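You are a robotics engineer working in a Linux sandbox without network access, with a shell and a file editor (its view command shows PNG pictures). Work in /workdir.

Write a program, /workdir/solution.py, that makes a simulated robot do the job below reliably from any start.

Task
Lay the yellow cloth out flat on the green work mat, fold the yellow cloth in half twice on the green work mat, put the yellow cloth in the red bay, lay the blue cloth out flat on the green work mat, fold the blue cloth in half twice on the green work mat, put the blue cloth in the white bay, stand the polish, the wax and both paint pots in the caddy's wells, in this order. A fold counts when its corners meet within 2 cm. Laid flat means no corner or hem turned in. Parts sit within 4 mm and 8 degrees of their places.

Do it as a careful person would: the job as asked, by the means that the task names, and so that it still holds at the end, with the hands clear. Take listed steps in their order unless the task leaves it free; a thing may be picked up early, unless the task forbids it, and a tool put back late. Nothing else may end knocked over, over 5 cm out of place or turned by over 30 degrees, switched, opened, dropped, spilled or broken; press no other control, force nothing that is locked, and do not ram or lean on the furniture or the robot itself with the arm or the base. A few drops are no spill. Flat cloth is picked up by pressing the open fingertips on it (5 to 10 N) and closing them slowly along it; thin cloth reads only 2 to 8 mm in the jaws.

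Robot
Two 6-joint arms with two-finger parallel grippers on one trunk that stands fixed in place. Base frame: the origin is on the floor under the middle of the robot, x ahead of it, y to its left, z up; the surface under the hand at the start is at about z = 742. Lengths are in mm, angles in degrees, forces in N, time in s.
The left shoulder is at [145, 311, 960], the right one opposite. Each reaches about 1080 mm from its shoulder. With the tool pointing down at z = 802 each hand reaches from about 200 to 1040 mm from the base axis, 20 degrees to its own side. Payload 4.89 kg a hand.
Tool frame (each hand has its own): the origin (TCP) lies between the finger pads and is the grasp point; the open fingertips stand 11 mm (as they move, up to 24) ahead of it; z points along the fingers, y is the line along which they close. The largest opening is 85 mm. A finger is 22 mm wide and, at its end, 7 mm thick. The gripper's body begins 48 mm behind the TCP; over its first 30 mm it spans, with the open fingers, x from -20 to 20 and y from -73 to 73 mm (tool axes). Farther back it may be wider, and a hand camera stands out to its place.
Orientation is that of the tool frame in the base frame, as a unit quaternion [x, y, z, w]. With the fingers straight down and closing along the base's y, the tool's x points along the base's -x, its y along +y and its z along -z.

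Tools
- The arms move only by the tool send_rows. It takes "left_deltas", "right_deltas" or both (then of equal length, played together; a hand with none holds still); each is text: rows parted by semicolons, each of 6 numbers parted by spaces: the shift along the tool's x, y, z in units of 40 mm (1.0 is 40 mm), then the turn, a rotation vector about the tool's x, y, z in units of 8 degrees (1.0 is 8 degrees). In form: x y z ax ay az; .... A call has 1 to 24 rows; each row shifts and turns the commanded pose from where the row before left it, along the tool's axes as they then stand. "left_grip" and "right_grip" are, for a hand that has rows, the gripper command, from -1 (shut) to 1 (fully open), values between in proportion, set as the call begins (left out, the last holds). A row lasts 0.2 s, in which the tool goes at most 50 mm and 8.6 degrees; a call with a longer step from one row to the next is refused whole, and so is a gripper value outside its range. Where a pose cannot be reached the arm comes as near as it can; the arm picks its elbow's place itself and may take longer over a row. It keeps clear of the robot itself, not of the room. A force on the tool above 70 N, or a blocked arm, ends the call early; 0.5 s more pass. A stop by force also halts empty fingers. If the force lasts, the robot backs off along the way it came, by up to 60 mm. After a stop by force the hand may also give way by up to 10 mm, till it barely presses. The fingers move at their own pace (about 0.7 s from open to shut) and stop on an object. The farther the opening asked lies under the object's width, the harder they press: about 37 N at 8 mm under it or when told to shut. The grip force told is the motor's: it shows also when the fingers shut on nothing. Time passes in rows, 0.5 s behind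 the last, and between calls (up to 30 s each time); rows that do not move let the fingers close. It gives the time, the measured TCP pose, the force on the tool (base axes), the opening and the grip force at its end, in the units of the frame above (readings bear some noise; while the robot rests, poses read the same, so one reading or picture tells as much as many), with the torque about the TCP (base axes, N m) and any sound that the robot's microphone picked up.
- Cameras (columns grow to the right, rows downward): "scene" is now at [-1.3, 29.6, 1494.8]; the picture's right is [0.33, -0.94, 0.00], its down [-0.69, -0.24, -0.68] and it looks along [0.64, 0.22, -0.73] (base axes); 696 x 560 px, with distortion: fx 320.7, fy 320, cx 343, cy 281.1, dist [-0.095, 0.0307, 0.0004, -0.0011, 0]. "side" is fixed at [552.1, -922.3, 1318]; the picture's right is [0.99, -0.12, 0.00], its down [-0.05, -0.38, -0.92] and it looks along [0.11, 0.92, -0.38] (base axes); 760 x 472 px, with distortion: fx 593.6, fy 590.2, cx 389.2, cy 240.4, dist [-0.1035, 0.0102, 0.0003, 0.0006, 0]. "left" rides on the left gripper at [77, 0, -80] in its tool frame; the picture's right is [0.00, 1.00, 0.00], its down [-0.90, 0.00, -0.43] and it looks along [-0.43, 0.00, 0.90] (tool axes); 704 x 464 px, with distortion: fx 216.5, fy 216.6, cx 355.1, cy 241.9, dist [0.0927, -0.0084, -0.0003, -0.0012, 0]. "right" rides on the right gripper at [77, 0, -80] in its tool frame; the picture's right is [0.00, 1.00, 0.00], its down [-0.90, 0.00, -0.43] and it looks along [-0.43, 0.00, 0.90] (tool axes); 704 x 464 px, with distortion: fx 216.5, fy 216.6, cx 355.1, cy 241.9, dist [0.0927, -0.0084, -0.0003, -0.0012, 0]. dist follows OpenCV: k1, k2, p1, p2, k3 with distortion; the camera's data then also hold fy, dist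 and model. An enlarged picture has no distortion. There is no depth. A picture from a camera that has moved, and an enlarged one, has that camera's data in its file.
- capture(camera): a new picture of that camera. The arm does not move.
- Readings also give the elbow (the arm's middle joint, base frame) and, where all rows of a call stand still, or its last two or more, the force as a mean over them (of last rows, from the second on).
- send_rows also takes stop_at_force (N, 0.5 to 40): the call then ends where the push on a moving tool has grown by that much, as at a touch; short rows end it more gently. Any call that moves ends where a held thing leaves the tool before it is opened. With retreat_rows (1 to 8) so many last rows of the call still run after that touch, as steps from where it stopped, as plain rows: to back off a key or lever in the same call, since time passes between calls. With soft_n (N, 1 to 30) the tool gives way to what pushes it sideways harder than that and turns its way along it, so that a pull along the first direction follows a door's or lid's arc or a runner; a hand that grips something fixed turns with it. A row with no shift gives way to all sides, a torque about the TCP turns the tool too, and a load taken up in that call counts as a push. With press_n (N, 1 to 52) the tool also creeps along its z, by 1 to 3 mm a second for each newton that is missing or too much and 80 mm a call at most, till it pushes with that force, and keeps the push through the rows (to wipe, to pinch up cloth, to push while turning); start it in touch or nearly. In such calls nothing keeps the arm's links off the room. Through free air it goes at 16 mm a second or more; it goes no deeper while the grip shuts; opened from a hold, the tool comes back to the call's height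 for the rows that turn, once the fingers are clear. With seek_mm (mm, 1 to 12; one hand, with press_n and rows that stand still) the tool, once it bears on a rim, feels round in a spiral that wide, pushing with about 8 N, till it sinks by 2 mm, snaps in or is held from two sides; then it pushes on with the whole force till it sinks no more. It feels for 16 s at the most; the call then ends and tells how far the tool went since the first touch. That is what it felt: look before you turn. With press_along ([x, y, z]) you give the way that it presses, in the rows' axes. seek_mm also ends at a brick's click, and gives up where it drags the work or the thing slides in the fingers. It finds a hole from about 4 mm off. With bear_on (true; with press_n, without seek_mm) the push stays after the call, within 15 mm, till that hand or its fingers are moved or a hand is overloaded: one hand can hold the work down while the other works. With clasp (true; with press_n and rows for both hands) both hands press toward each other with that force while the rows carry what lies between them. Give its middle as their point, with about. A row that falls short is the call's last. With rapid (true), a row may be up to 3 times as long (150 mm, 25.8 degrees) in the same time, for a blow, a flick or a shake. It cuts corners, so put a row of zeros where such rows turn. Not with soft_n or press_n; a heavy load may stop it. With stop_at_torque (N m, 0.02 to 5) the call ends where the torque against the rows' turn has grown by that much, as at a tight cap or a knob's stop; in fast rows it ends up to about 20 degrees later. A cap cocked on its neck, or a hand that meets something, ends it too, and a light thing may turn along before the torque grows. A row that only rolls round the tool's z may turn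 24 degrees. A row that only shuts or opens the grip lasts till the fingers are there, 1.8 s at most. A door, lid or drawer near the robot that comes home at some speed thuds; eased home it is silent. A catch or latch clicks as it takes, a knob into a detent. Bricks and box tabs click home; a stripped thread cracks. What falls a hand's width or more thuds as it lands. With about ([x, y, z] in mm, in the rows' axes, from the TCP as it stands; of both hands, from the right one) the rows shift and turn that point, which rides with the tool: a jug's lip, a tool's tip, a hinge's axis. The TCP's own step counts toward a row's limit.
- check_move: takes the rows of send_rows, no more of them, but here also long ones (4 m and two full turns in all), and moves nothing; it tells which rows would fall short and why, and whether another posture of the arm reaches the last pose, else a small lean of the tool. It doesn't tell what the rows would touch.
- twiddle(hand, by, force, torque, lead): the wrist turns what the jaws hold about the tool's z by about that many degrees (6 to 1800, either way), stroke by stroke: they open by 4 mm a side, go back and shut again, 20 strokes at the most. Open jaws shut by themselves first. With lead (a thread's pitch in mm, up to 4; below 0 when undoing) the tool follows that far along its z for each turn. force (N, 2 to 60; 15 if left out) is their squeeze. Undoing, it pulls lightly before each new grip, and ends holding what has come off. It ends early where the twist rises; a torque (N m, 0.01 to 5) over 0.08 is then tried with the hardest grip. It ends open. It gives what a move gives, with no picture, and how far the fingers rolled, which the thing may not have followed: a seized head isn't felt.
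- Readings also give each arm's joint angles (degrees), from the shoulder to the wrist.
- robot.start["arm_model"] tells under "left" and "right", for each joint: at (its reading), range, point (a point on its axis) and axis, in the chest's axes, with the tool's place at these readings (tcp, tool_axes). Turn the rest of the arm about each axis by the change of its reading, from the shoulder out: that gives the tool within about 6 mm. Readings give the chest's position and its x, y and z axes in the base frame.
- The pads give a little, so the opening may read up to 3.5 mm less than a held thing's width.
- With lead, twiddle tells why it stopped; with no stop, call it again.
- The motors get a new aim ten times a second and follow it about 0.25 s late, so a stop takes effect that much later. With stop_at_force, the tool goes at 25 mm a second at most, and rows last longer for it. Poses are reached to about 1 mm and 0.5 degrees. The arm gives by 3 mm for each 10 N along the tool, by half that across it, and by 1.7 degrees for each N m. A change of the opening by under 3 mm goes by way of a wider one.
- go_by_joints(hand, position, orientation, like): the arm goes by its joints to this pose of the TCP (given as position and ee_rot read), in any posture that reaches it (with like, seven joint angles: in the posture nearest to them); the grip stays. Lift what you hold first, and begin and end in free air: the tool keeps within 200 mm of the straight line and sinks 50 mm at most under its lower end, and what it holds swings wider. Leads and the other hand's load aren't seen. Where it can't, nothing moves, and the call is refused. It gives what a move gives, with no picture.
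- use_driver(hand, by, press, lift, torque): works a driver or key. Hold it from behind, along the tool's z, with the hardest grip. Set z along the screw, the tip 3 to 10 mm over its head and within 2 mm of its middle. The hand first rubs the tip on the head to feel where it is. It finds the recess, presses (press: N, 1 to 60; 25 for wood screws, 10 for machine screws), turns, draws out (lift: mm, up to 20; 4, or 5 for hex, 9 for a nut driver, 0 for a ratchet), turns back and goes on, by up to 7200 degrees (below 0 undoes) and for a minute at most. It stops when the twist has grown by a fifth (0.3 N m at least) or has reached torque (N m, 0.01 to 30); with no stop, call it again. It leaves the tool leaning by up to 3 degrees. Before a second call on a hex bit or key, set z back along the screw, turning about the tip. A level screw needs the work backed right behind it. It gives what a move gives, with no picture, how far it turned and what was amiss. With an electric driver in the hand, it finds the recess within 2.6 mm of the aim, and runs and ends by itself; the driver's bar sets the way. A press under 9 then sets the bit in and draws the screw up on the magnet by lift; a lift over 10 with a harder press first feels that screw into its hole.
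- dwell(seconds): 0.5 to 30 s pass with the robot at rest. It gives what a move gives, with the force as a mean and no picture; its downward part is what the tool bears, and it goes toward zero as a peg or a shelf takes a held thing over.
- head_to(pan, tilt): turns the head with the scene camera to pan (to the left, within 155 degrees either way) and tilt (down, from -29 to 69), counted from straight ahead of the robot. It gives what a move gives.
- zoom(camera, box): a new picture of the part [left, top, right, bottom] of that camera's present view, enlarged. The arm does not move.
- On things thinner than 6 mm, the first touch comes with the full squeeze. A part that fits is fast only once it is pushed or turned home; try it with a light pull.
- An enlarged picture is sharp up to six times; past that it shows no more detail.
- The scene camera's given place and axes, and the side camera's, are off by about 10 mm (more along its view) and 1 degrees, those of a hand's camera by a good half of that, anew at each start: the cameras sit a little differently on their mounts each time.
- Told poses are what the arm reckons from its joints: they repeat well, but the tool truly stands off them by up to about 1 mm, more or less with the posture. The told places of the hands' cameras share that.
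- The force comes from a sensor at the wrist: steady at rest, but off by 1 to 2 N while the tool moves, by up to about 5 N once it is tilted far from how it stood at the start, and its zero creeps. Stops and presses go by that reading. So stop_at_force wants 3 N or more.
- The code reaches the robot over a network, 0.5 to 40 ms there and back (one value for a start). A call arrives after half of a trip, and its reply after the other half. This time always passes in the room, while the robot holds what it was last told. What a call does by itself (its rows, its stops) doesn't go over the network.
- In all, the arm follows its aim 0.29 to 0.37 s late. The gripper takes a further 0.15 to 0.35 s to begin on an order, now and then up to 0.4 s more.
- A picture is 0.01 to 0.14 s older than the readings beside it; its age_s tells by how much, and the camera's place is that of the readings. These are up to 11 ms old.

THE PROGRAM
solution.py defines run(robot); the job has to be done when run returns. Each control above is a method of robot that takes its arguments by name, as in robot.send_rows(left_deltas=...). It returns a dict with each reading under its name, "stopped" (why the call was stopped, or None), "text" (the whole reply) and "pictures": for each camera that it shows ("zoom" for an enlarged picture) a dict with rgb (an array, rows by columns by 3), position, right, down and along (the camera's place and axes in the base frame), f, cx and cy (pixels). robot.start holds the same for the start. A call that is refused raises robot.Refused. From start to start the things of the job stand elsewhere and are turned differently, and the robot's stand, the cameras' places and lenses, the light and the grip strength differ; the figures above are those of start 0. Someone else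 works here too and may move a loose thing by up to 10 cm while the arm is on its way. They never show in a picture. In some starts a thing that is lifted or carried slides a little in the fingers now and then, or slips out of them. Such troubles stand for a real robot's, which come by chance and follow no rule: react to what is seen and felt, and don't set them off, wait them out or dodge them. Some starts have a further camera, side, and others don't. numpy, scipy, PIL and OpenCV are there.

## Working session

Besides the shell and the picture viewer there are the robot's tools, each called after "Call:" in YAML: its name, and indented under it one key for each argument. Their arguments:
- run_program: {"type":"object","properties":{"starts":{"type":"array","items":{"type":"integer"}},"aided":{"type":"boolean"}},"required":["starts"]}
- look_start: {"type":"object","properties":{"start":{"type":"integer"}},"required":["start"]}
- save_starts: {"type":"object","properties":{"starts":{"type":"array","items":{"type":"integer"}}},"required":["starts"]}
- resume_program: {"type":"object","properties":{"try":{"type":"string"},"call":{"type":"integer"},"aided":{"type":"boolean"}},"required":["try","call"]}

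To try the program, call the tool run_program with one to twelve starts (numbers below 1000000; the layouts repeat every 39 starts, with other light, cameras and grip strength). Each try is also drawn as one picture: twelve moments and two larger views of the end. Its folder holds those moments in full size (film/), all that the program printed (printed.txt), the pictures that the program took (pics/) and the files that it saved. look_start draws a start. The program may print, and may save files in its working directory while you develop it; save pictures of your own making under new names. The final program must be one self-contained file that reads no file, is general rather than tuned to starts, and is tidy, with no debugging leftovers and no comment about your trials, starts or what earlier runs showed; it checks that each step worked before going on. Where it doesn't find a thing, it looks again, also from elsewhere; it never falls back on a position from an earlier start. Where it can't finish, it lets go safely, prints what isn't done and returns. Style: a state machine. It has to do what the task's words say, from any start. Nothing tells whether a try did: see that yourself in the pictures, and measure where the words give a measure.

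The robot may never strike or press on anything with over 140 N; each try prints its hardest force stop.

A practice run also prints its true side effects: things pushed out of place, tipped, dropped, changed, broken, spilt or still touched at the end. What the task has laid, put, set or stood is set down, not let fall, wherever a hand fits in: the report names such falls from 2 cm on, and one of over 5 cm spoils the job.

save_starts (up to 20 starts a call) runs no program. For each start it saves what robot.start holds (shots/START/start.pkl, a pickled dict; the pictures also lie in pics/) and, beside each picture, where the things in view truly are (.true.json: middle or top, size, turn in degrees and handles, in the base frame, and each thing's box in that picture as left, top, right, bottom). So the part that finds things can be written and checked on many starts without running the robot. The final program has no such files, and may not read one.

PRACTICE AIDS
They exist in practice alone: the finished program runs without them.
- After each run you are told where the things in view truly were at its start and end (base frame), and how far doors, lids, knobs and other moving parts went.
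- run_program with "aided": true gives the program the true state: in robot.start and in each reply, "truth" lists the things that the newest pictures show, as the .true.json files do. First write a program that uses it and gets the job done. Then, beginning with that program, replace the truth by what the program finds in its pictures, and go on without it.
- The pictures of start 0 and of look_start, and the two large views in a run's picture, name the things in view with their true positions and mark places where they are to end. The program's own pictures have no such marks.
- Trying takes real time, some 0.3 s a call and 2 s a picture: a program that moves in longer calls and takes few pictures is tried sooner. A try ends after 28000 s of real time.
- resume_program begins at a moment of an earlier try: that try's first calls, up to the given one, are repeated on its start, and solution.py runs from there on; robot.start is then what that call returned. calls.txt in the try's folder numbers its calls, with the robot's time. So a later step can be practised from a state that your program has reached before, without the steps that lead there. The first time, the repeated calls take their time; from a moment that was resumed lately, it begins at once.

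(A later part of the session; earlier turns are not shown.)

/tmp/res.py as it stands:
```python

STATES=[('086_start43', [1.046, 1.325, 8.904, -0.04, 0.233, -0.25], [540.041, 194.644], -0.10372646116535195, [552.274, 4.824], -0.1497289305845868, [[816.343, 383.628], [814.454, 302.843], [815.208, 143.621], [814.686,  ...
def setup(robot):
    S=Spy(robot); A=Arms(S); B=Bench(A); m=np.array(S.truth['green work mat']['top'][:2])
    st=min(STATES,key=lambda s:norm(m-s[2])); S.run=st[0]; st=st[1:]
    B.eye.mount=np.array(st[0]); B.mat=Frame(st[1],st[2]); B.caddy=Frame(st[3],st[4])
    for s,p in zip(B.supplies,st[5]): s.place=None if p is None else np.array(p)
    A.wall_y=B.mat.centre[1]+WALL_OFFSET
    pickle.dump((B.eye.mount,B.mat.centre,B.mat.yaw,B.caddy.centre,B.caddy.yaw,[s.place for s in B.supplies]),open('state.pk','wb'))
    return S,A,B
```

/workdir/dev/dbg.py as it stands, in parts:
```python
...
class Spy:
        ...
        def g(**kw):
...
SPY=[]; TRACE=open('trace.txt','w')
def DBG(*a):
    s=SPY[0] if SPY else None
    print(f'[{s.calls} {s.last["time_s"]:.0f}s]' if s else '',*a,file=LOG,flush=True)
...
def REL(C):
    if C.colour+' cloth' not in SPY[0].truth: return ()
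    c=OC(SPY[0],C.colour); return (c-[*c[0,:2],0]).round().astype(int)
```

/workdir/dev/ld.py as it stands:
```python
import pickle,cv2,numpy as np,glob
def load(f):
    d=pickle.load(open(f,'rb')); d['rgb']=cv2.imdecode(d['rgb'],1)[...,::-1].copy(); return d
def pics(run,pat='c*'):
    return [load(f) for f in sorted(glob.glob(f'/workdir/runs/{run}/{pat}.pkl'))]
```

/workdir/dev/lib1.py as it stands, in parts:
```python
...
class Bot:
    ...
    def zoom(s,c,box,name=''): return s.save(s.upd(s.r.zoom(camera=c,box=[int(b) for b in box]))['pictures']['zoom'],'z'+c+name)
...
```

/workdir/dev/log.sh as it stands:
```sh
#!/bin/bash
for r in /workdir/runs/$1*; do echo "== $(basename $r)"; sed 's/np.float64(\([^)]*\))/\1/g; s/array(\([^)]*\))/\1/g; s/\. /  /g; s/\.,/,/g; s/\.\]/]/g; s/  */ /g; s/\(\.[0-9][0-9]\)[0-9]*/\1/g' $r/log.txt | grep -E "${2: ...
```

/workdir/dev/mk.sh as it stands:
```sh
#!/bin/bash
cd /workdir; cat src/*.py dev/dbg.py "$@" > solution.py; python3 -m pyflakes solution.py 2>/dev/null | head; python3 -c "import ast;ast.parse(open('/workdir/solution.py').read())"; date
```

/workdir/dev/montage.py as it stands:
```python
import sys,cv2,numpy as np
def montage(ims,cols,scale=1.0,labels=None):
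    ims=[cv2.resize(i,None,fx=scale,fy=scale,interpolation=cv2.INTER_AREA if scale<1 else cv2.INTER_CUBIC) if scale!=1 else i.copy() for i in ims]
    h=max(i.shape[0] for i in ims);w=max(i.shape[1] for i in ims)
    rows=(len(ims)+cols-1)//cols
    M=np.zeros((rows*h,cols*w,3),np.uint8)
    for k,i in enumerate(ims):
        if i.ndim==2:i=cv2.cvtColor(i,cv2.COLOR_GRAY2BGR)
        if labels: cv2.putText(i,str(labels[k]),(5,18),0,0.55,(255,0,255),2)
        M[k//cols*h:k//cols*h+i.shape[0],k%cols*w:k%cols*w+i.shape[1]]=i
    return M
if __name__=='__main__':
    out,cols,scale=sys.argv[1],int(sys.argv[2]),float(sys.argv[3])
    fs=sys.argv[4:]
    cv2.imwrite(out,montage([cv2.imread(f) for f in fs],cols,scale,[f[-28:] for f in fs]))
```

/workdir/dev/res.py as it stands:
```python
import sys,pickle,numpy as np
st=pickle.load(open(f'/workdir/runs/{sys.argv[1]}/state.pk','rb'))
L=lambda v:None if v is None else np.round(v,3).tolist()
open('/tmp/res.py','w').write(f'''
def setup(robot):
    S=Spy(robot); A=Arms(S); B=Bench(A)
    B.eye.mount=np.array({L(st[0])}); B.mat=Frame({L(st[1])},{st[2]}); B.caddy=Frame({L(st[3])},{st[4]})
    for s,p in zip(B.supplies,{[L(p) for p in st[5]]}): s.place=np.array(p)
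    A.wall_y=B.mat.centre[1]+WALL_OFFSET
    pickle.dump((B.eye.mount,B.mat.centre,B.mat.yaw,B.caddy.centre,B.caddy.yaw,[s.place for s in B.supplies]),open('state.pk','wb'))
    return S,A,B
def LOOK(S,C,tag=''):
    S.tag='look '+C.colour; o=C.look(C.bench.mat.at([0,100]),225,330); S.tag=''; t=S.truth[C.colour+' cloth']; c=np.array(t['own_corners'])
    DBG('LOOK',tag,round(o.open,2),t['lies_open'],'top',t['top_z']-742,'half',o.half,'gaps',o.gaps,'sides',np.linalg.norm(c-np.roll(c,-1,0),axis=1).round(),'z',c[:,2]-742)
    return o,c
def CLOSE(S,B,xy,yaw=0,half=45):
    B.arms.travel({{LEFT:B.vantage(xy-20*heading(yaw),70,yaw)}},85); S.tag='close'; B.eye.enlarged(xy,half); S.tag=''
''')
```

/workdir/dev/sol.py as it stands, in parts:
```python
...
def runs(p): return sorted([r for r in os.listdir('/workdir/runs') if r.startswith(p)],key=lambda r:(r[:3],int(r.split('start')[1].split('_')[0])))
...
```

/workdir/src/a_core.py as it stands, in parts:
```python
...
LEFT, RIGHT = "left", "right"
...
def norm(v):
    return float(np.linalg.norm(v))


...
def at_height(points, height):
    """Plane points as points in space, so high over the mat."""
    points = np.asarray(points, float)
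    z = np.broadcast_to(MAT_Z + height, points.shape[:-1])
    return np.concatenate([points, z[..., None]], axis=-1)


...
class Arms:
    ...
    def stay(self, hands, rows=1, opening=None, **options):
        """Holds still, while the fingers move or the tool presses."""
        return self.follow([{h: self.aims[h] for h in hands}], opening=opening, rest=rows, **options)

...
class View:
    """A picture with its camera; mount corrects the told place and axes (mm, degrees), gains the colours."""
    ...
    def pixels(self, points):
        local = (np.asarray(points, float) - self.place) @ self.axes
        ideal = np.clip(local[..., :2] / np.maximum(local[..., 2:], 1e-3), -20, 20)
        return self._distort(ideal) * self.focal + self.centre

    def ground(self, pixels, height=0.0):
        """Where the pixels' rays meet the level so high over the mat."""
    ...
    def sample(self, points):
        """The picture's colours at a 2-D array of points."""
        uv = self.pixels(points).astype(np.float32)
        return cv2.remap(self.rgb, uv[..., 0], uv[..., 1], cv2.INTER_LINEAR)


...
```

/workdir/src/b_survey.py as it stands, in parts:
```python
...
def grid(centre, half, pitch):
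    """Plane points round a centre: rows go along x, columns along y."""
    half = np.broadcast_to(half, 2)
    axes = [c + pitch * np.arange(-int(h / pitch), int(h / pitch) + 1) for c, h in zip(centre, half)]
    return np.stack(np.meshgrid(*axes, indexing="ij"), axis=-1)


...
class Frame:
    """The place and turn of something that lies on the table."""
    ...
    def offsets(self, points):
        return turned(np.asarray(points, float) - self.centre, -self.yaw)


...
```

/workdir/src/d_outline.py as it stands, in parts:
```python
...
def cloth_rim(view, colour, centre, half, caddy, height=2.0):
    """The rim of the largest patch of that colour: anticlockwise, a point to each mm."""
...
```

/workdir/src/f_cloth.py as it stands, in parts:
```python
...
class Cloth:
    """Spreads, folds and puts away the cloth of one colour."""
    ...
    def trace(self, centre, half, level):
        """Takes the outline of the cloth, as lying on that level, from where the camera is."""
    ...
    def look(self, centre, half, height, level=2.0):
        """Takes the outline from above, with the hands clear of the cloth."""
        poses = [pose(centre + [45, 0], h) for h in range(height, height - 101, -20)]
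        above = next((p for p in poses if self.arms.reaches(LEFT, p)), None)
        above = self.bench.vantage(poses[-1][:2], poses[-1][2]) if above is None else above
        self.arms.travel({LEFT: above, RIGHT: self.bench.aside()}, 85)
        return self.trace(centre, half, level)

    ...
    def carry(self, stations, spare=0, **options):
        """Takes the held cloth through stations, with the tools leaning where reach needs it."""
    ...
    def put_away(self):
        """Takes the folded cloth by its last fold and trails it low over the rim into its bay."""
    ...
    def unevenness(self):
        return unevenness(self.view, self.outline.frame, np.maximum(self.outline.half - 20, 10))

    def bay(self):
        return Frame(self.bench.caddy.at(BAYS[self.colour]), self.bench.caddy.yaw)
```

```bash
cd /workdir; cat > dev/sq2.py <<'E'
exec(open('/workdir/dev/sol.py').read())
import re
# sq2.py runs cols scale [regex]: rectified squares, far side up
ims=[];lab=[]; sc=float(sys.argv[3])
for r in [r for p in sys.argv[1].split(',') for r in ([p] if os.path.isdir('/workdir/runs/'+p) else runs(p))]:
    if not os.path.exists(f'/workdir/runs/{r}/state.pk'): continue
    st=pickle.load(open(f'/workdir/runs/{r}/state.pk','rb')); K=Frame(st[3],st[4])
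    for l in open(f'/workdir/runs/{r}/log.txt'):
        if re.search(sys.argv[4] if len(sys.argv)>4 else 'check_square > put|check_bay >',l):
            c=int(l[1:].split()[0]); d=load(f'/workdir/runs/{r}/c{c:04d}_zoom.pkl'); col='blue' if 'blue' in d['tag'] else 'yellow'; t=d['truth'].get(col+' cloth'); v=View(d,st[0])
            rim=cloth_rim(v,col,v.ground(v.size/2),200,K,8); g=grid((rim.max(0)+rim.min(0))/2,85,1/sc); im=np.clip(v.sample(at_height(g,8))[...,::-1],0,255).astype(np.uint8).copy()
            for i,q in enumerate(t['own_corners'] if t else []):
                q=v.ground(v.pixels(np.array(q,float)),8); cv2.circle(im,(int(round((q[1]-g[0,0,1])*sc)),int(round((q[0]-g[0,0,0])*sc))),2,(255,0,255),1)
            ims.append(im); lab.append(f"{r[9:]} c{c} {l.split()[-1]}")
cv2.imwrite('/tmp/m.png',montage(ims,int(sys.argv[2]),1,lab))
E
python3 dev/sq2.py 093 8 1.5
```

```text
(no output)
```

View /tmp/m.png

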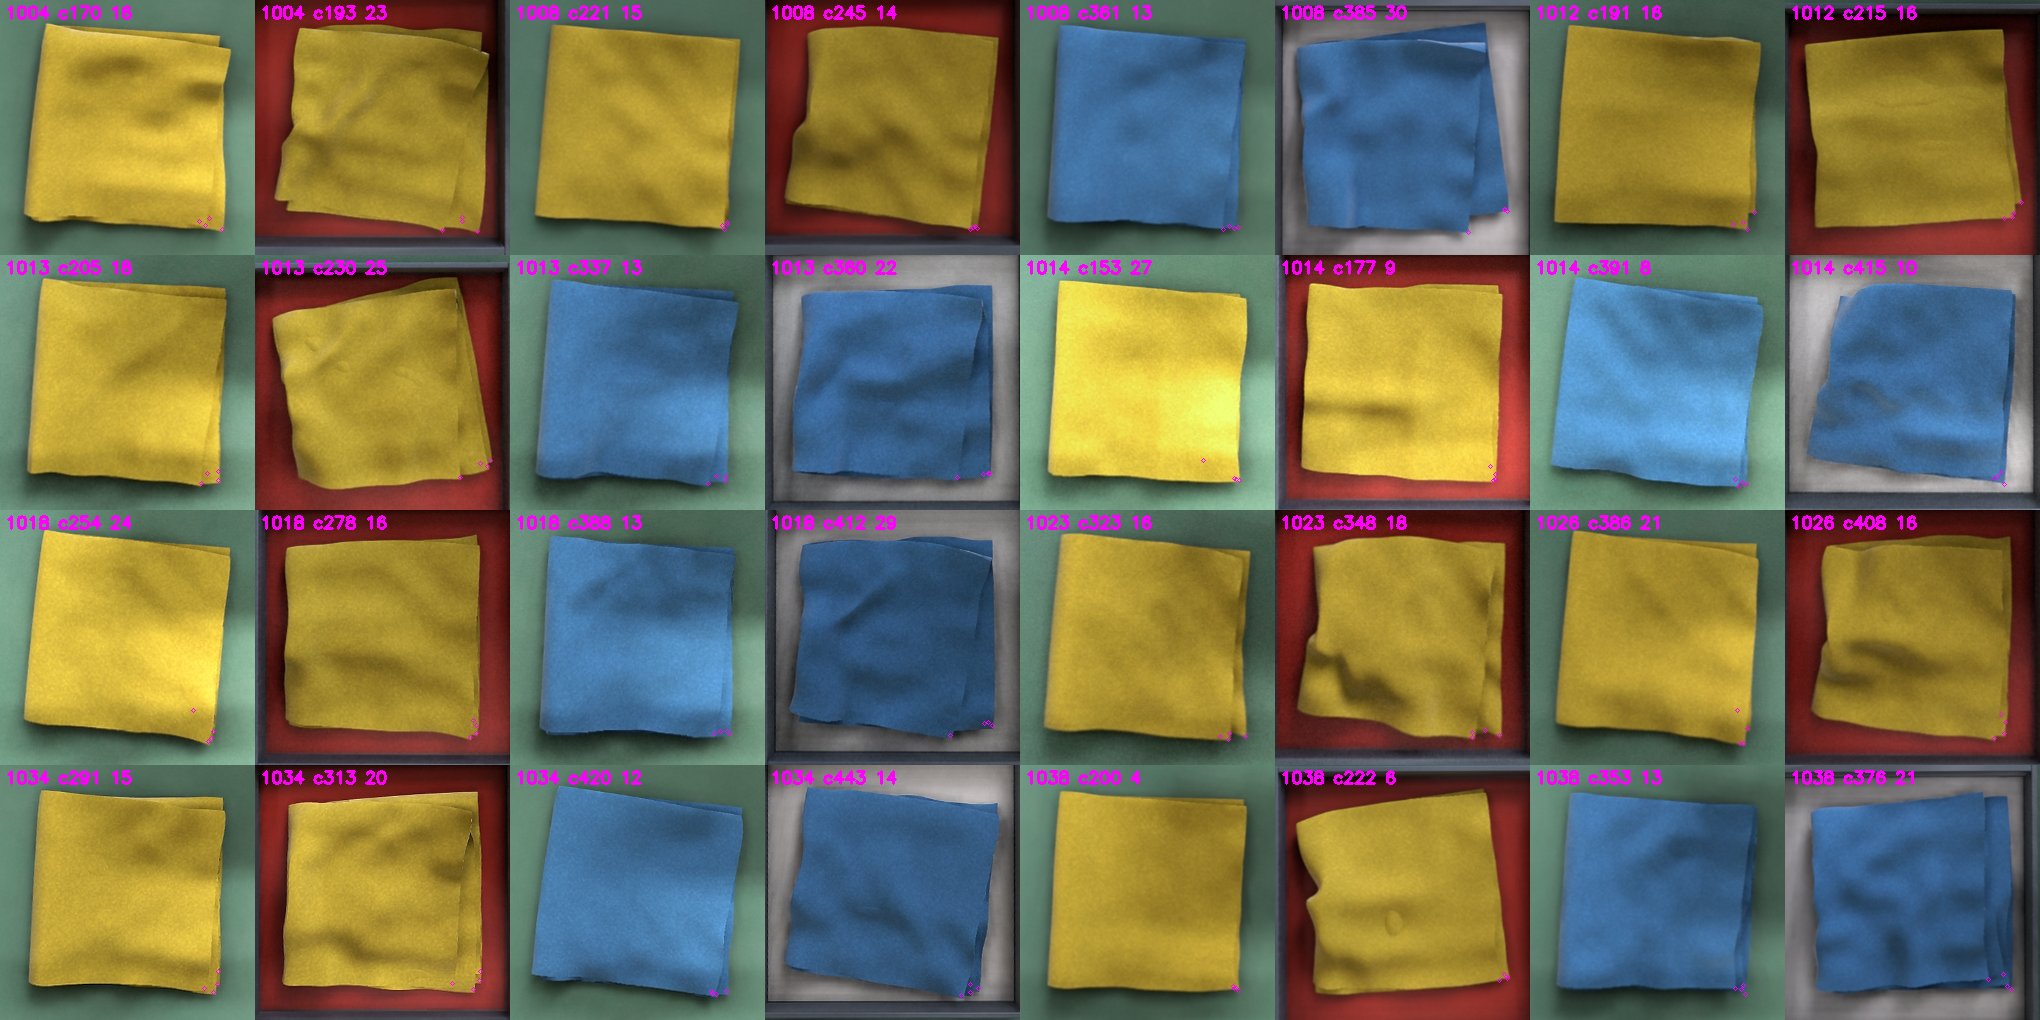

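```bash
cd /workdir; cat > dev/layers.py <<'E'
exec(open('/workdir/dev/sol.py').read())
import re
R=[]
for r in [r for p in sys.argv[1].split(',') for r in runs(p)]:
    if not os.path.exists(f'/workdir/runs/{r}/state.pk'): continue
    st=pickle.load(open(f'/workdir/runs/{r}/state.pk','rb')); K=Frame(st[3],st[4]); row=None
    for l in open(f'/workdir/runs/{r}/log.txt'):
        m=re.search('strip|check_square >|check_bay >',l)
        if not m: continue
        c=int(l[1:].split()[0]); d=load(f'/workdir/runs/{r}/c{c:04d}_zoom.pkl'); col='blue' if 'blue' in d['tag'] else 'yellow'; C=np.array(d['truth'][col+' cloth']['own_corners'])
        if m[0]=='strip':
            o=np.argsort(-C[:,1]); L=sorted(o[:2],key=lambda i:C[i,2]); Rr=sorted(o[2:],key=lambda i:-C[i,2]); order=L+Rr
            row=dict(n=f'{r[:3]} {r[9:]:>4} {col[0]} c{c}',s=np.r_[(C[order[0]]-C[order[1]])[:2],(C[order[3]]-C[order[2]])[:2]]); R.append(row)
        elif row is not None:
            k='q' if 'square' in m[0] else 'b'; Q=C[order]; row[k]=(Q-Q[1])[[0,2,3],:2].ravel(); row[k+'m']=np.linalg.norm(Q[:,None]-Q,axis=-1).max(); row[k+'z']=Q[:,2]-742
f=lambda v:' '.join(f'{x:3.0f}'+(',' if i%2 else '') for i,x in enumerate(v))
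print('strip LB-LT, RB-RT | square rel LT: LB, RT, RB | bay')
for r in R: print(r['n'],f(r['s']),'|',*((f(r['q']),round(r['qm'])) if 'q' in r else ()),'|',*((f(r['b']),round(r['bm']),'| d',f(r['b']-r['q'])) if 'b' in r else ()))
for k in 'sqb':
    X=np.array([r[k] for r in R if k in r]); print(k,np.median(X,0),X.std(0))
E
python3 dev/layers.py 093,086 | sed '/^086/s/| d.*//'
```

```text
strip LB-LT, RB-RT | square rel LT: LB, RT, RB | bay
093 1002 y c454  -2   2,  27  -8, |  -2   3, -25 -10,   0 -15, 27 |
093 1004 y c157  -2   6,  -3   7, |  -2   7,   4  14,   2   3, 16 |  -2   0,   5   9,   5 -14, 23 | d   0  -7,   1  -5,   3 -17,
093 1004 b c356  -9 -27, -18  -7, | -10 -27,   1  -2, -17 -12, 29 |
093 1008 y c208   3  -2,  -3  -8, |   3  -3,   1   0,   1  -4, 15 |   1  -1,   1   1,  -2  -5, 14 | d  -2   2,   0   1,  -3  -1,
093 1008 b c348   1   6,  -6   4, |   1   6,   1   3,   0  -5, 13 |   1   1,   1   2,  15 -24, 30 | d   0  -5,   0  -1,  15 -19,
093 1012 y c177  -9  13,   3 -10, |  -8  14,  -2   6,   2   8, 16 | -11  11,  -5   5,  -2   4, 16 | d  -3  -3,  -3  -1,  -4  -4,
093 1013 y c192   0   9,  -3   8, |   0   8,   4   7,   5  -5, 18 |  -1   8,   2   5,   8 -14, 25 | d  -1   0,  -2  -2,   3  -9,
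093 1013 b c324   0   6,  -1   7, |   0   6,   2   6,   4  -6, 13 |   0   4,  -1   3,   1 -18, 22 | d   0  -2,  -3  -3,  -3 -12,
093 1014 y c140 -11 -23,  -1  -8, | -12 -21,   0   1,   0   2, 27 |  -5  -3,   3   0,   3  -2, 9 | d   7  18,   3  -1,   3  -4,
093 1014 b c378  -3 -12,  -4  -6, |  -2  -7,  -1  -3,   1  -6, 8 |  -1  -5,  -8  -2,  -6  -5, 10 | d   1   2,  -7   1,  -7   1,
093 1018 y c241 -11 -16,  -4  -3, | -14 -13,   3  -2,   3  -5, 24 |  -3  -2,   3  -1,   4  -6, 16 | d  11  11,   0   1,   1  -1,
093 1018 b c375   2   5,  -2   8, |   1   5,   1   6,   0  -5, 13 |   0   3,   1   5,   7 -23, 29 | d  -1  -2,   0  -1,   7 -18,
093 1023 y c309   0  -9,  -4 -15, |   1  -9,   1 -16,   2 -11, 16 |   1  -7,   0 -17,   3 -17, 18 | d   0   2,  -1  -1,   1  -6,
093 1023 y c446 -11 -20,  -3 -11, | -10 -22,   8 -11,  10 -10, 26 |
093 1026 y c373 -16 -11,  -1  -5, | -12  -7,   9  -5,   8  -4, 21 |  -5  -3,   7  -1,  10  -8, 16 | d   7   4,  -2   4,   2  -4,
093 1034 y c278  12   2,  -3   1, |  10   0,  15  -3,  12  -9, 15 |   7   0,  13  -4,   9 -18, 20 | d  -3   0,  -2  -1,  -3  -9,
093 1034 b c407  -1 -10,  -6  -7, |   0 -10,   2  -7,  -1 -10, 12 |  -2  -5,   3  -5,   2 -12, 14 | d  -2   5,   1   2,   3  -2,
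093 1038 y c187  -1   0,  -2  -4, |  -1   0,   1   3,   0   1, 4 |  -1  -1,   1   1,   2  -5, 6 | d   0  -1,   0  -2,   2  -6,
093 1038 b c340   4   4,  -5   6, |   4   3,  -3   1,  -2  -5, 13 |   3   3,  -8  -3,  -6 -14, 21 | d  -1   0,  -5  -4,  -4  -9,
086   39 y c283   5  -2,  -4  -2, |   4  -3,   2   3,   5   5, 12 |   4   0,   2  -2,   1   0, 9 
086   42 y c146   0   8,  -3   4, |   1   7,   0  13,   1   4, 13 |   1   5,  -2   8,   7 -13, 23 
086   42 b c266   0  12,   0   7, |  -3   9,   0  18,   3   7, 18 |  -3   8,  -2  10,  10 -14, 27 
086   43 y c141  23   7,  -4  -4, |  16   2,  11   3,  13   0, 17 |  14   3,   5   1,  19 -12, 24 
086   48 y c156  21   3,  -5  -4, |  20   0,  12   2,  16  -5, 20 |  15   1,   3   1,  17 -29, 34 
086   51 y c142   2   0,  -6   2, |   2   0,   6   5,  -1   1, 13 |   1  -1,   4   2,  -1  -2, 11 
086   51 b c264   5  -7,  -2  -4, |   4  -6,   4  -6,   4  -5, 10 |   1  -3,   2  -4,   3  -5, 8 
086   55 y c200  -2   6,  -3   0, |  -3   5,  -8  11,  -4   8, 14 |  -2   2,  -8   6,  -6   5, 10 
086   59 y c175  32  -1,  -6  -6, |  27  -6,  39 -10,  34  -9, 40 |
086   65 y c165   2  -1,  -4   3, |   2   0,   0  -1,   0  -8, 9 |   3   0,  -3  -1,   4 -22, 22 
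086   65 b c321   4  14,  -3 -12, |   1  10,   2  -3,  -8   9, 19 |  -4   7,   5  -8, -14  -5, 26 
086   67 y c204  -2  -8,  -1  -2, |  -1  -5,   3  -5,   5  -9, 12 |   1  -4,   2  -3,  26 -38, 47 
086   67 y c305  -2   6,  -3   6, |  -1   5,  -4   6,  -3  -1, 9 |   0   0,  -5   3,  -4  -1, 7 
086   73 y c228  10  12,  -2  -8, |   8   9,   7   5,  11   4, 22 |   2   5,  -1   4,   1   3, 15 
086   76 y c157  -1  -5,  -3 -14, |   0  -5,  -2  -8,   0  -3, 8 |  -1  -3,  -1  -5,   3  -5, 7 
086   76 b c278  -2   5,  -1  -1, |  -3   3,  -3   1,  -2   1, 6 |  -1   1,  -7  -1,   4 -28, 30 
s [ 0.  2. -3. -4.] [ 9.4 10.1  5.9  6.5]
q [ 0.  0.  1.  1.  1. -5.] [8.3 9.2 9.  7.4 8.  6.2]
b [  0.   0.   1.   1.   3. -12.] [ 4.9  4.2  4.7  5.3  7.9 10.3]
```

```bash
cd /workdir; cat > /tmp/ar.py <<'E'
exec(open('/workdir/dev/sol.py').read())
ims=[];lab=[]
for r,c0 in [(1004,157),(1008,348),(1013,324),(1018,375),(1034,278),(1038,187),(1008,208)]:
    r=f'093_start{r}'; fs=[f for f in sorted(glob.glob(f'/workdir/runs/{r}/c*zoom.pkl')) if c0<=int(f[-13:-9])<=c0+40]; out=[]
    for f in fs:
        d=load(f)
        if f==fs[0]:
            col='blue' if 'blue' in d['tag'] else 'yellow'; C=np.array(d['truth'][col+' cloth']['own_corners']); o=np.argsort(-C[:,1]); order=sorted(o[:2],key=lambda i:C[i,2])+sorted(o[2:],key=lambda i:-C[i,2]); continue
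        if d['tag'] not in('t arch','look '+col): continue
        Q=np.array(d['truth'][col+' cloth']['own_corners'])[order]; out.append((Q[3]-Q[1]).round().astype(int).tolist())
        if d['tag']=='t arch': ims.append(d['rgb'][...,::-1]); lab.append(r[9:]+' '+f[-13:-9])
    print(r,out)
cv2.imwrite('/tmp/m.png',montage(ims[:18],6,.5,lab))
E
python3 /tmp/ar.py; cat dev/e49.py dev/lib6.py dev/res2.py
```

```text
093_start1004 [[2, 3, 4], [3, -1, 4], [4, -1, 4], [4, 2, 4], [5, -14, 3]]
093_start1008 [[0, -5, 6], [1, -10, 5], [1, -10, 5], [0, -8, 5], [15, -24, 0]]
093_start1013 [[4, -6, 3], [3, -10, 4], [4, -10, 3], [-1, -7, 2], [1, -18, 3]]
093_start1018 [[0, -5, 5], [2, -9, 6], [1, -9, 6], [0, -6, 5], [7, -23, 3]]
093_start1034 [[12, -9, -1], [12, -12, -1], [12, -12, -1], [10, -10, -1], [9, -18, -2]]
093_start1038 [[0, 1, 2], [1, 0, 2], [1, -1, 2], [1, 1, 2], [2, -5, 2]]
093_start1008 [[1, -4, 11], [2, -5, 8], [3, -5, 7], [1, -4, 10], [-2, -5, 11]]
def run(robot):
    S,A,B=setup(robot); C=Cloth(B,'yellow'); C.trace(np.array(S.truth['yellow cloth']['centre'][:2]),130,6); DBG('before',*REL(C))
    tow2(C,arch(C,16,(74,64,54,44),12,38)); o=C.look(C.bay().centre,120,200,10); DBG('after',*REL(C),o.sides,C.unevenness())
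def SIDE_LOOK(C,tag):
    S=SPY[0]; S.tag='t '+tag; C.bench.eye.enlarged(C.arms.aims[RIGHT][:2],48,C.arms.aims[RIGHT][2]+6); S.tag=''; DBG('  ',tag,C.arms.width(RIGHT),C.arms.pose(RIGHT)[2].round(1),C.arms.force(RIGHT),*REL(C))
def scoop(C,D,w0,steps,force=6,t=2.8,dx=0,pics=True):
    A=C.arms; inward=across(unit(C.outline.corners[1]-C.outline.corners[0])); pin=C.midline(0)[0]+D*inward-dx*across(inward)
    at=lambda w,h:pose(pin-w/2*inward,h,bearing(inward)-90,0,np.degrees(t/max(w,20)))
    A.travel({LEFT:pose(pin+[110,10],40,-180+0,40) if A.reaches(LEFT,pose(pin+[110,10],40,-180,40)) else C.bench.vantage(pin+[150,60],60,-150),RIGHT:at(w0,30)},w0,rest=0)
    if pics: SIDE_LOOK(C,'above')
    C.press({RIGHT:at(w0,0)},force); h=A.aims[RIGHT][2]
    if pics: SIDE_LOOK(C,'pressed')
    for w in steps:
        A.move(RIGHT,at(w,h),opening=w,rest=2)
        if pics: SIDE_LOOK(C,f'w{w}')
    return inward
def tow(C,inward):
    bay=C.bay(); grip=C.arms.aims[RIGHT]; T=TAIL-15
    tail = grip[:2] + T * inward
    knots = np.array([tail, tail - 60 * inward, bay.at([0, 170]), bay.at([0, 110])])
    shares = np.linspace(0, 1, 11)[:, None]
    tails = shares ** [0, 1, 2, 3] * (1 - shares) ** [3, 2, 1, 0] * [1, 3, 3, 1] @ knots
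    tails = np.vstack([tails, bay.at([[0, y] for y in np.linspace(90, T - 35, 5)])])
    stations = []
    for tail, course in zip(tails[1:], np.gradient(tails, axis=0)[1:]):
        place = tail + T * unit(course)
        height = min(50, 13 + 0.8 * norm(place - grip[:2]), 19 + 0.6 * norm(tail - tails[-1]))
        tilt = min(35, np.degrees((place[0] - WRIST_NEAR) / 266) / max(-unit(course)[0], 0.01))
        stations.append({RIGHT: pose(place, height, bearing(-course) - 90, 0, tilt), "step": 12})
    stations[-1][RIGHT][5] = 28
    C.carry(stations[:3]); SIDE_LOOK(C,'tow'); C.carry(stations[3:]); SIDE_LOOK(C,'end')
    C.arms.withdraw([RIGHT], 26)
def shortfall(w): return 57 - (57.15**2-(w/2-5.2)**2)**.5
def RL(C,tag):
    S=SPY[0]; TIPS(S,tag,'right',(215,130,495,370)); DBG('  ',tag,[C.arms.width(h) for h in HANDS],C.arms.pose(LEFT)[2].round(1),C.arms.force(LEFT),C.arms.force(RIGHT),*REL(C))
def arch(C,D=20,ws=(78,70,61,52),force=12,pitch=25,pics=True):
    A=C.arms; inward=across(unit(C.outline.corners[1]-C.outline.corners[0])); apex=C.midline(0)[0]; yaw=bearing(inward)
    base=pose(apex+D*inward,0,yaw-180,pitch); z=np.r_[tool_frame(base)[1][:,2],0,0,0]
    at=lambda w,h:raised(base,h)+z*shortfall(w)
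    grip=tilted(pose(apex+(18+10)*inward,16.5,yaw-90),FLAT_TILT*inward); ready=shifted(grip,-30*inward)
    DBG('gap',hand_gap({LEFT:at(52,5),RIGHT:grip}),A.reaches(RIGHT,ready),A.reaches(LEFT,base))
    A.travel({LEFT:at(ws[0],25),RIGHT:raised(ready,25)},ws[0]); A.move(RIGHT,ready,opening=30,step=10)
    h=heel(base)+3; A.move(LEFT,at(ws[0],h+5),step=10,rest=3); f0=A.force(LEFT)[2]
    for i in range(8):
        A.move(LEFT,at(ws[0],h),step=3,rest=3); lack=force-A.force(LEFT)[2]+f0
        if lack<2: break
        h-=min(lack/3.5,2.5)
    RL(C,'pressed')
    for w in ws[1:]:
        A.move(LEFT,at(w,h),opening=w,rest=2); RL(C,f'w{w}')
    A.move(RIGHT,shifted(grip,-12*inward),step=8); RL(C,'in'); A.move(RIGHT,grip,step=8); RL(C,'in')
    A.stay([RIGHT],opening=0); RL(C,'shut')
    A.move(LEFT,at(62,h+1),opening=62); A.move(LEFT,at(62,h+10)-45*z,step=15,rest=0); A.move(LEFT,C.bench.vantage(apex+[40,160],200)); RL(C,'off')
    return inward
def tow2(C,inward):
    bay=C.bay(); grip=C.arms.aims[RIGHT]; T=TAIL-15
    tail = grip[:2] + T * inward
    knots = np.array([tail, tail - 60 * inward, bay.at([0, 170]), bay.at([0, 110])])
    shares = np.linspace(0, 1, 11)[:, None]
    tails = shares ** [0, 1, 2, 3] * (1 - shares) ** [3, 2, 1, 0] * [1, 3, 3, 1] @ knots
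    tails = np.vstack([tails, bay.at([[0, y] for y in np.linspace(90, T - 42, 5)])])
    stations = []
    for tail, course in zip(tails[1:], np.gradient(tails, axis=0)[1:]):
        place = tail + T * unit(course)
        height = min(50, 25 + 0.8 * norm(place - grip[:2]), 19 + 0.6 * norm(tail - tails[-1]))
        tilt = min(42, np.degrees((place[0] - WRIST_NEAR) / 266) / max(-unit(course)[0], 0.01))
        stations.append({RIGHT: pose(place, height, bearing(-course) - 90, 0, tilt), "step": 12})
    stations[-1][RIGHT][5] = 32
    C.carry(stations); RL(C,'end')
    C.arms.withdraw([RIGHT], 22)
import sys,pickle,numpy as np
# res2.py run ... : setup() picks the saved state whose mat is nearest to the true one
L=lambda v:None if v is None else np.round(v,3).tolist()
S=[]
for r in sys.argv[1:]:
    st=pickle.load(open(f'/workdir/runs/{r}/state.pk','rb')); S.append((r,L(st[0]),L(st[1]),st[2],L(st[3]),st[4],[L(p) for p in st[5]]))
open('/tmp/res.py','w').write(f'''
STATES={S}
def setup(robot):
    S=Spy(robot); A=Arms(S); B=Bench(A); m=np.array(S.truth['green work mat']['top'][:2])
    st=min(STATES,key=lambda s:norm(m-s[2])); S.run=st[0]; st=st[1:]
    B.eye.mount=np.array(st[0]); B.mat=Frame(st[1],st[2]); B.caddy=Frame(st[3],st[4])
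    for s,p in zip(B.supplies,st[5]): s.place=None if p is None else np.array(p)
    A.wall_y=B.mat.centre[1]+WALL_OFFSET
    pickle.dump((B.eye.mount,B.mat.centre,B.mat.yaw,B.caddy.centre,B.caddy.yaw,[s.place for s in B.supplies]),open('state.pk','wb'))
    return S,A,B
''')
```

View /tmp/m.png

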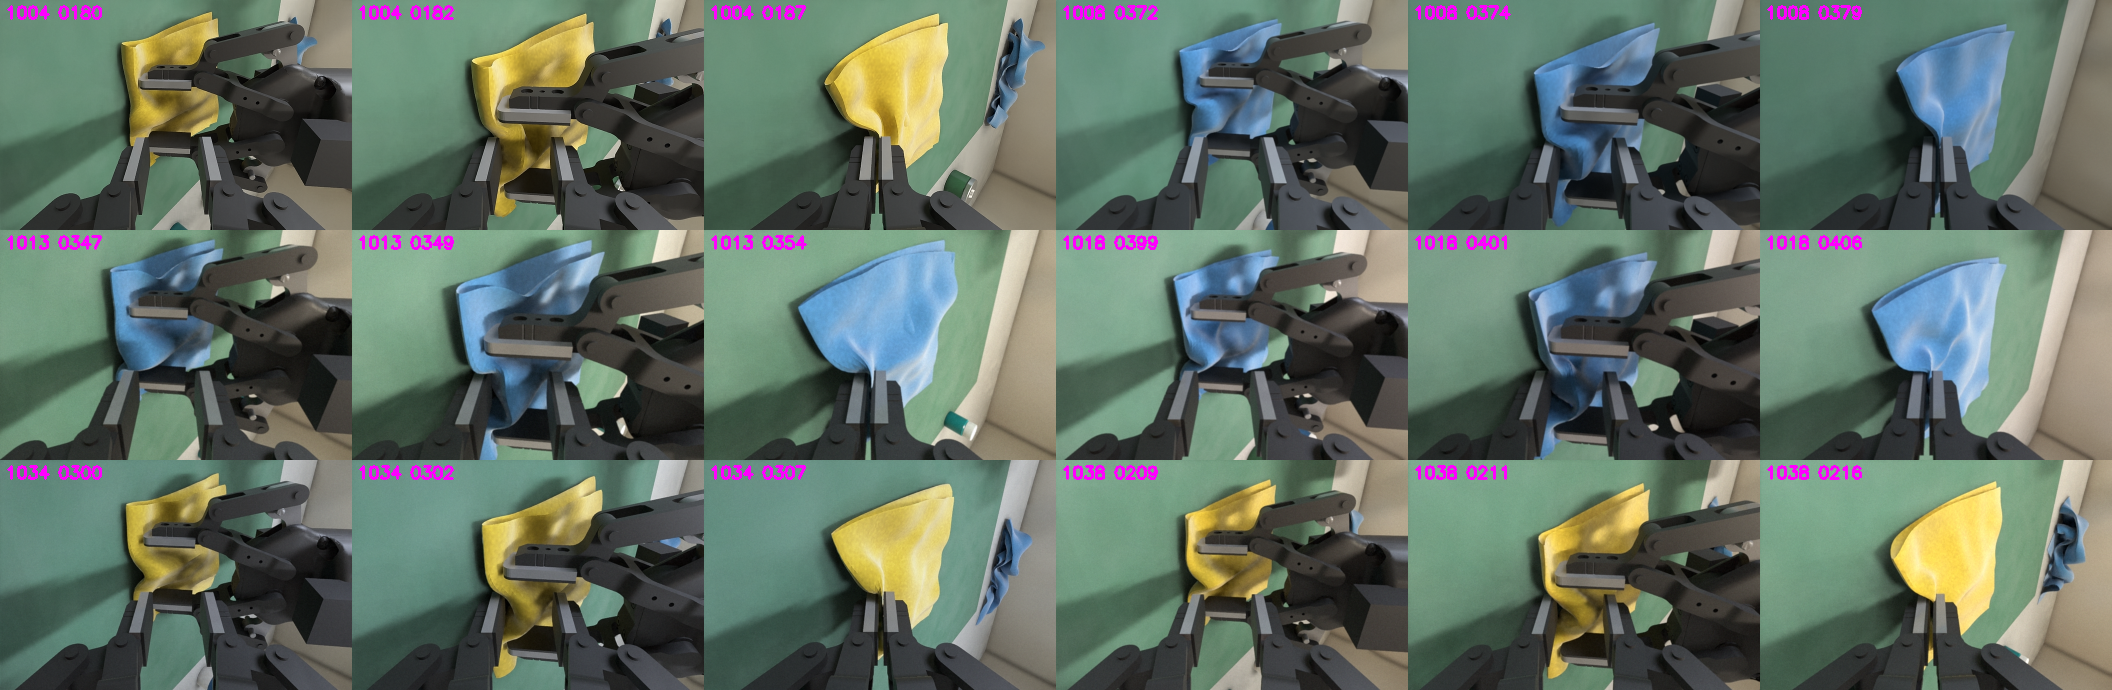

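```bash
cd /workdir; HALF=200 python3 dev/story.py 8 .62 093_start1023:60-275 093_start1012:220-420 093_start1014:180-330
```

```text
34
```

View /tmp/m.png

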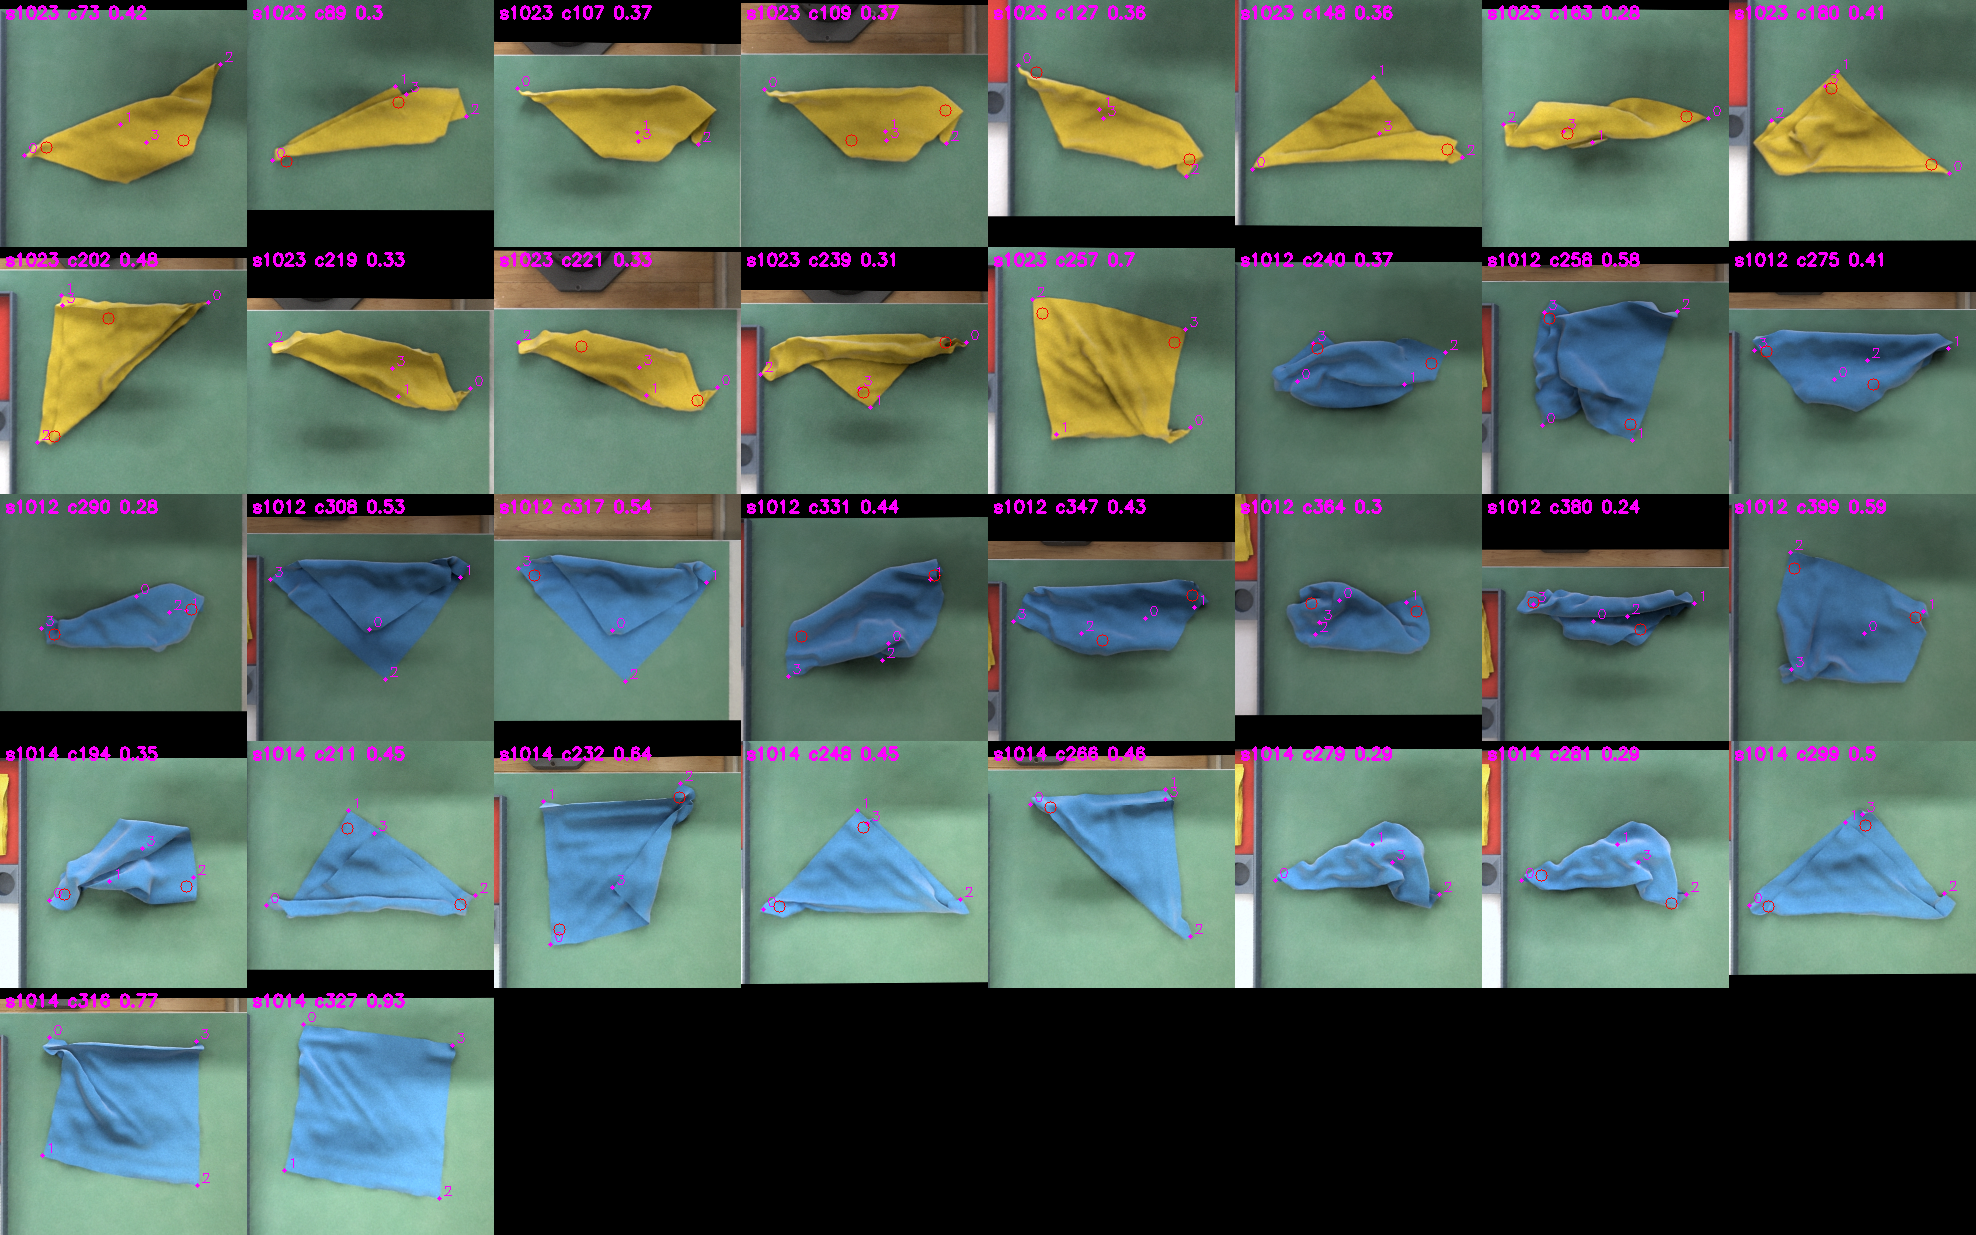

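```bash
cd /workdir; cat > dev/lib7.py <<'E'
def ZS(S,tag,p,half=110):
    for cam in ('scene','side'):
        v=CAM[cam]; px=v.pixels(np.array([[p[0]+a,p[1]+b,742+c] for a in(-half,half) for b in (-half*.7,half*.7) for c in (0,60)])); S.tag='t '+tag
        S.zoom(camera=cam,box=[int(x) for x in (*np.maximum(px.min(0),0),*np.minimum(px.max(0),v.size))]); S.tag=''
CAM={}
def prep(robot,col):
    S,A,B=setup(robot); C=Cloth(B,col); C.trace(np.array(S.truth[col+' cloth']['centre'][:2]),130,6); DBG('before',*REL(C))
    for cam in ('scene','side'): CAM[cam]=View(S.capture(camera=cam)['pictures'][cam])
    return S,A,B,C
def SEE(C,tag):
    S=SPY[0]; p=C.arms.aims[RIGHT]; ZS(S,tag,p[:2]+[0,40],95); DBG(tag,C.bay().offsets(p[:2]).round(),p[2:].round(),*REL(C))
def after(C):
    o=C.look(C.bay().centre,120,200,10); DBG('after',*REL(C),o.sides,C.unevenness(),C.bay().offsets(o.rim).min(0),C.bay().offsets(o.rim).max(0))
E
cat > dev/e50.py <<'E'
def run(robot):
    S,A,B,C=prep(robot,'yellow'); carry=C.carry
    def slow(st):
        for i in range(0,len(st),2): carry(st[i:i+2]); SEE(C,f's{i}')
    C.carry=slow; wd=A.withdraw
    def w2(h,o=30):
        if h==[RIGHT]: A.stay(h,3,opening=o); SEE(C,'open')
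        wd(h,o)
    A.withdraw=w2
    C.put_away(); SEE(C,'off'); after(C)
E
python3 dev/res2.py 093_start1004; dev/mk.sh /tmp/res.py dev/lib7.py dev/e50.py
```

```text
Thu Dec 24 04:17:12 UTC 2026
```

Call:
resume_program:
  try: "093_start1004"
  call: 170
  aided: true

```text
start 1004: the program ran to its end; ended at 374 s after 54 calls; force stops 0; side effects: none; picture: runs/094_start1004/film.png
truly, at the start (base frame, mm): yellow cloth middle [399.0, 710.0, 757.0], its own corners [[309.0, 709.0, 742.0], [381.0, 697.0, 741.0], [486.0, 667.0, 741.0], [479.0, 775.0, 743.0]], 24% lying open; green work mat top [490.0, 295.0, 742.0], turned -90.0 degrees; red bay top [389.0, 103.0, 746.0], turned -90.0 degrees; blue cloth middle [653.0, 676.0, 753.0], its own corners [[565.0, 704.0, 742.0], [621.0, 641.0, 741.0], [685.0, 631.0, 753.0], [655.0, 778.0, 742.0]], 30% lying open; white bay top [617.0, 103.0, 746.0], turned -90.0 degrees; polish bottle middle [652.0, 405.0, 786.0], turned 177.0 degrees; wax tin middle [509.0, 423.0, 760.0], turned 42.0 degrees; paint pot middle [677.0, 235.0, 762.0], turned -97.0 degrees; paint pot middle [601.0, 361.0, 762.0], turned 8.0 degrees; polishing caddy middle [503.0, 103.0, 752.0], turned -90.0 degrees; instruction sheet middle [385.0, -150.0, 750.0], its own corners [[273.0, -87.0, 750.0], [288.0, -235.0, 750.0], [497.0, -213.0, 750.0], [482.0, -66.0, 750.0]], 100% lying open; parts scale middle [665.0, -250.0, 759.0], turned -90.0 degrees; parts scale tare button middle [579.0, -305.0, 769.0], slid to -0.0 (shut 0.0, open 2.0)
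truly, at the end (base frame, mm): yellow cloth middle [401.0, 115.0, 750.0], its own corners [[471.0, 177.0, 752.0], [467.0, 160.0, 752.0], [465.0, 165.0, 747.0], [467.0, 160.0, 747.0]], 27% lying open; green work mat top [490.0, 295.0, 742.0], turned -90.0 degrees; red bay top [389.0, 103.0, 746.0], turned -90.0 degrees; blue cloth middle [653.0, 676.0, 753.0], its own corners [[565.0, 704.0, 742.0], [621.0, 641.0, 741.0], [685.0, 631.0, 753.0], [655.0, 778.0, 742.0]], 30% lying open; white bay top [617.0, 103.0, 746.0], turned -90.0 degrees; polish bottle middle [766.0, 405.0, 784.0], turned 177.0 degrees; wax tin middle [766.0, 486.0, 758.0], turned 42.0 degrees; paint pot middle [766.0, 244.0, 760.0], turned -97.0 degrees; paint pot middle [766.0, 325.0, 760.0], turned 8.0 degrees; instruction sheet middle [385.0, -150.0, 750.0], its own corners [[273.0, -87.0, 750.0], [288.0, -235.0, 750.0], [497.0, -213.0, 750.0], [482.0, -66.0, 750.0]], 100% lying open; polishing caddy middle [503.0, 103.0, 752.0], turned -90.0 degrees; parts scale tare button middle [579.0, -305.0, 769.0], slid to -0.0 (shut 0.0, open 2.0); parts scale middle [665.0, -250.0, 759.0], turned -90.0 degrees; art brush middle [650.0, -392.0, 755.0], turned -1.0 degrees; art brush middle [665.0, -420.0, 755.0], turned 2.0 degrees
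truly, parts that move: parts scale tare button slides from 0 (shut) to 2 (open) mm: -0 at the start, -0 to -0 on the way, -0 at the end
```

```bash
cd /workdir; dev/log.sh 094; cat > dev/tg2.py <<'E'
exec(open('/workdir/dev/sol.py').read())
r,cols,w=sys.argv[1],int(sys.argv[2]),int(sys.argv[3]); import re
ims=[];lab=[]
for f in sorted(glob.glob(f'/workdir/runs/{r}*/c*.pkl')):
    d=load(f)
    if re.match(sys.argv[4],d['tag']): im=d['rgb'][...,::-1]; ims.append(cv2.resize(im,None,fx=w/im.shape[1],fy=w/im.shape[1],interpolation=cv2.INTER_AREA)); lab.append(d['tag'])
cv2.imwrite('/tmp/m.png',montage(ims[::2]+ims[1::2],cols,1,lab[::2]+lab[1::2])); print(len(ims))
E
python3 dev/tg2.py 094 5 400 't [so]'
```

```text
== 094_start1004
[2 321s] before [0 0 7] [ -2 -11 5] [-6 -7 1] [ -4 -14 1]
[15 340s] arch [-0.2 2.1 6.3] [-0.2 -0.5 1.1]
[20 349s] held 1.6
[24 352s] s0 [120 196] [ 50 -49 0 38] [0 0 5] [-9 -9 5] [-11 -4 1] [-14 -9 1]
[27 354s] s2 [ 70 176] [ 50 -61 0 36] [0 0 5] [-12 -5 5] [-11 0 1] [-16 -4 1]
[30 356s] s4 [ 19 148] [ 50 -61 0 24] [0 0 5] [-12 -5 5] [-11 1 1] [-16 -3 1]
[33 358s] s6 [-17 110] [ 50 -47 0 18] [0 0 6] [-11 -7 4] [-11 -2 1] [-14 -7 1]
[36 361s] s8 [-6 62] [50 -8 0 38] [0 0 6] [ -8 -12 4] [-9 -9 1] [ -9 -14 1]
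[39 362s] s10 [ 0 20] [50 -0 0 38] [0 0 2] [ -7 -11 15] [ -7 -11 2] [ -6 -15 6]
[42 364s] s12 [ -0 -25] [32 -0 0 38] [ 0 0 23] [ -5 -13 12] [-7 -7 5] [ -6 -12 6]
[45 366s] s14 [ -0 -47] [19 -0 0 28] [0 0 9] [ -5 -18 11] [ -6 -12 5] [ -4 -17 5]
[48 368s] open [ -0 -47] [19 -0 0 28] [ 0 0 10] [ -4 -17 10] [ -6 -12 5] [ -4 -17 5]
[52 371s] off [ 0 -61] [70 -0 0 28] [ 0 0 10] [ -4 -17 10] [ -6 -12 5] [ -4 -17 5]
[54 374s] after [ 0 0 10] [ -4 -17 10] [ -6 -12 5] [ -4 -17 5] [116.5 141.5 131.4 120.3] 0.03 [-52.9 -61.8] [82.4 82.8]
20
```

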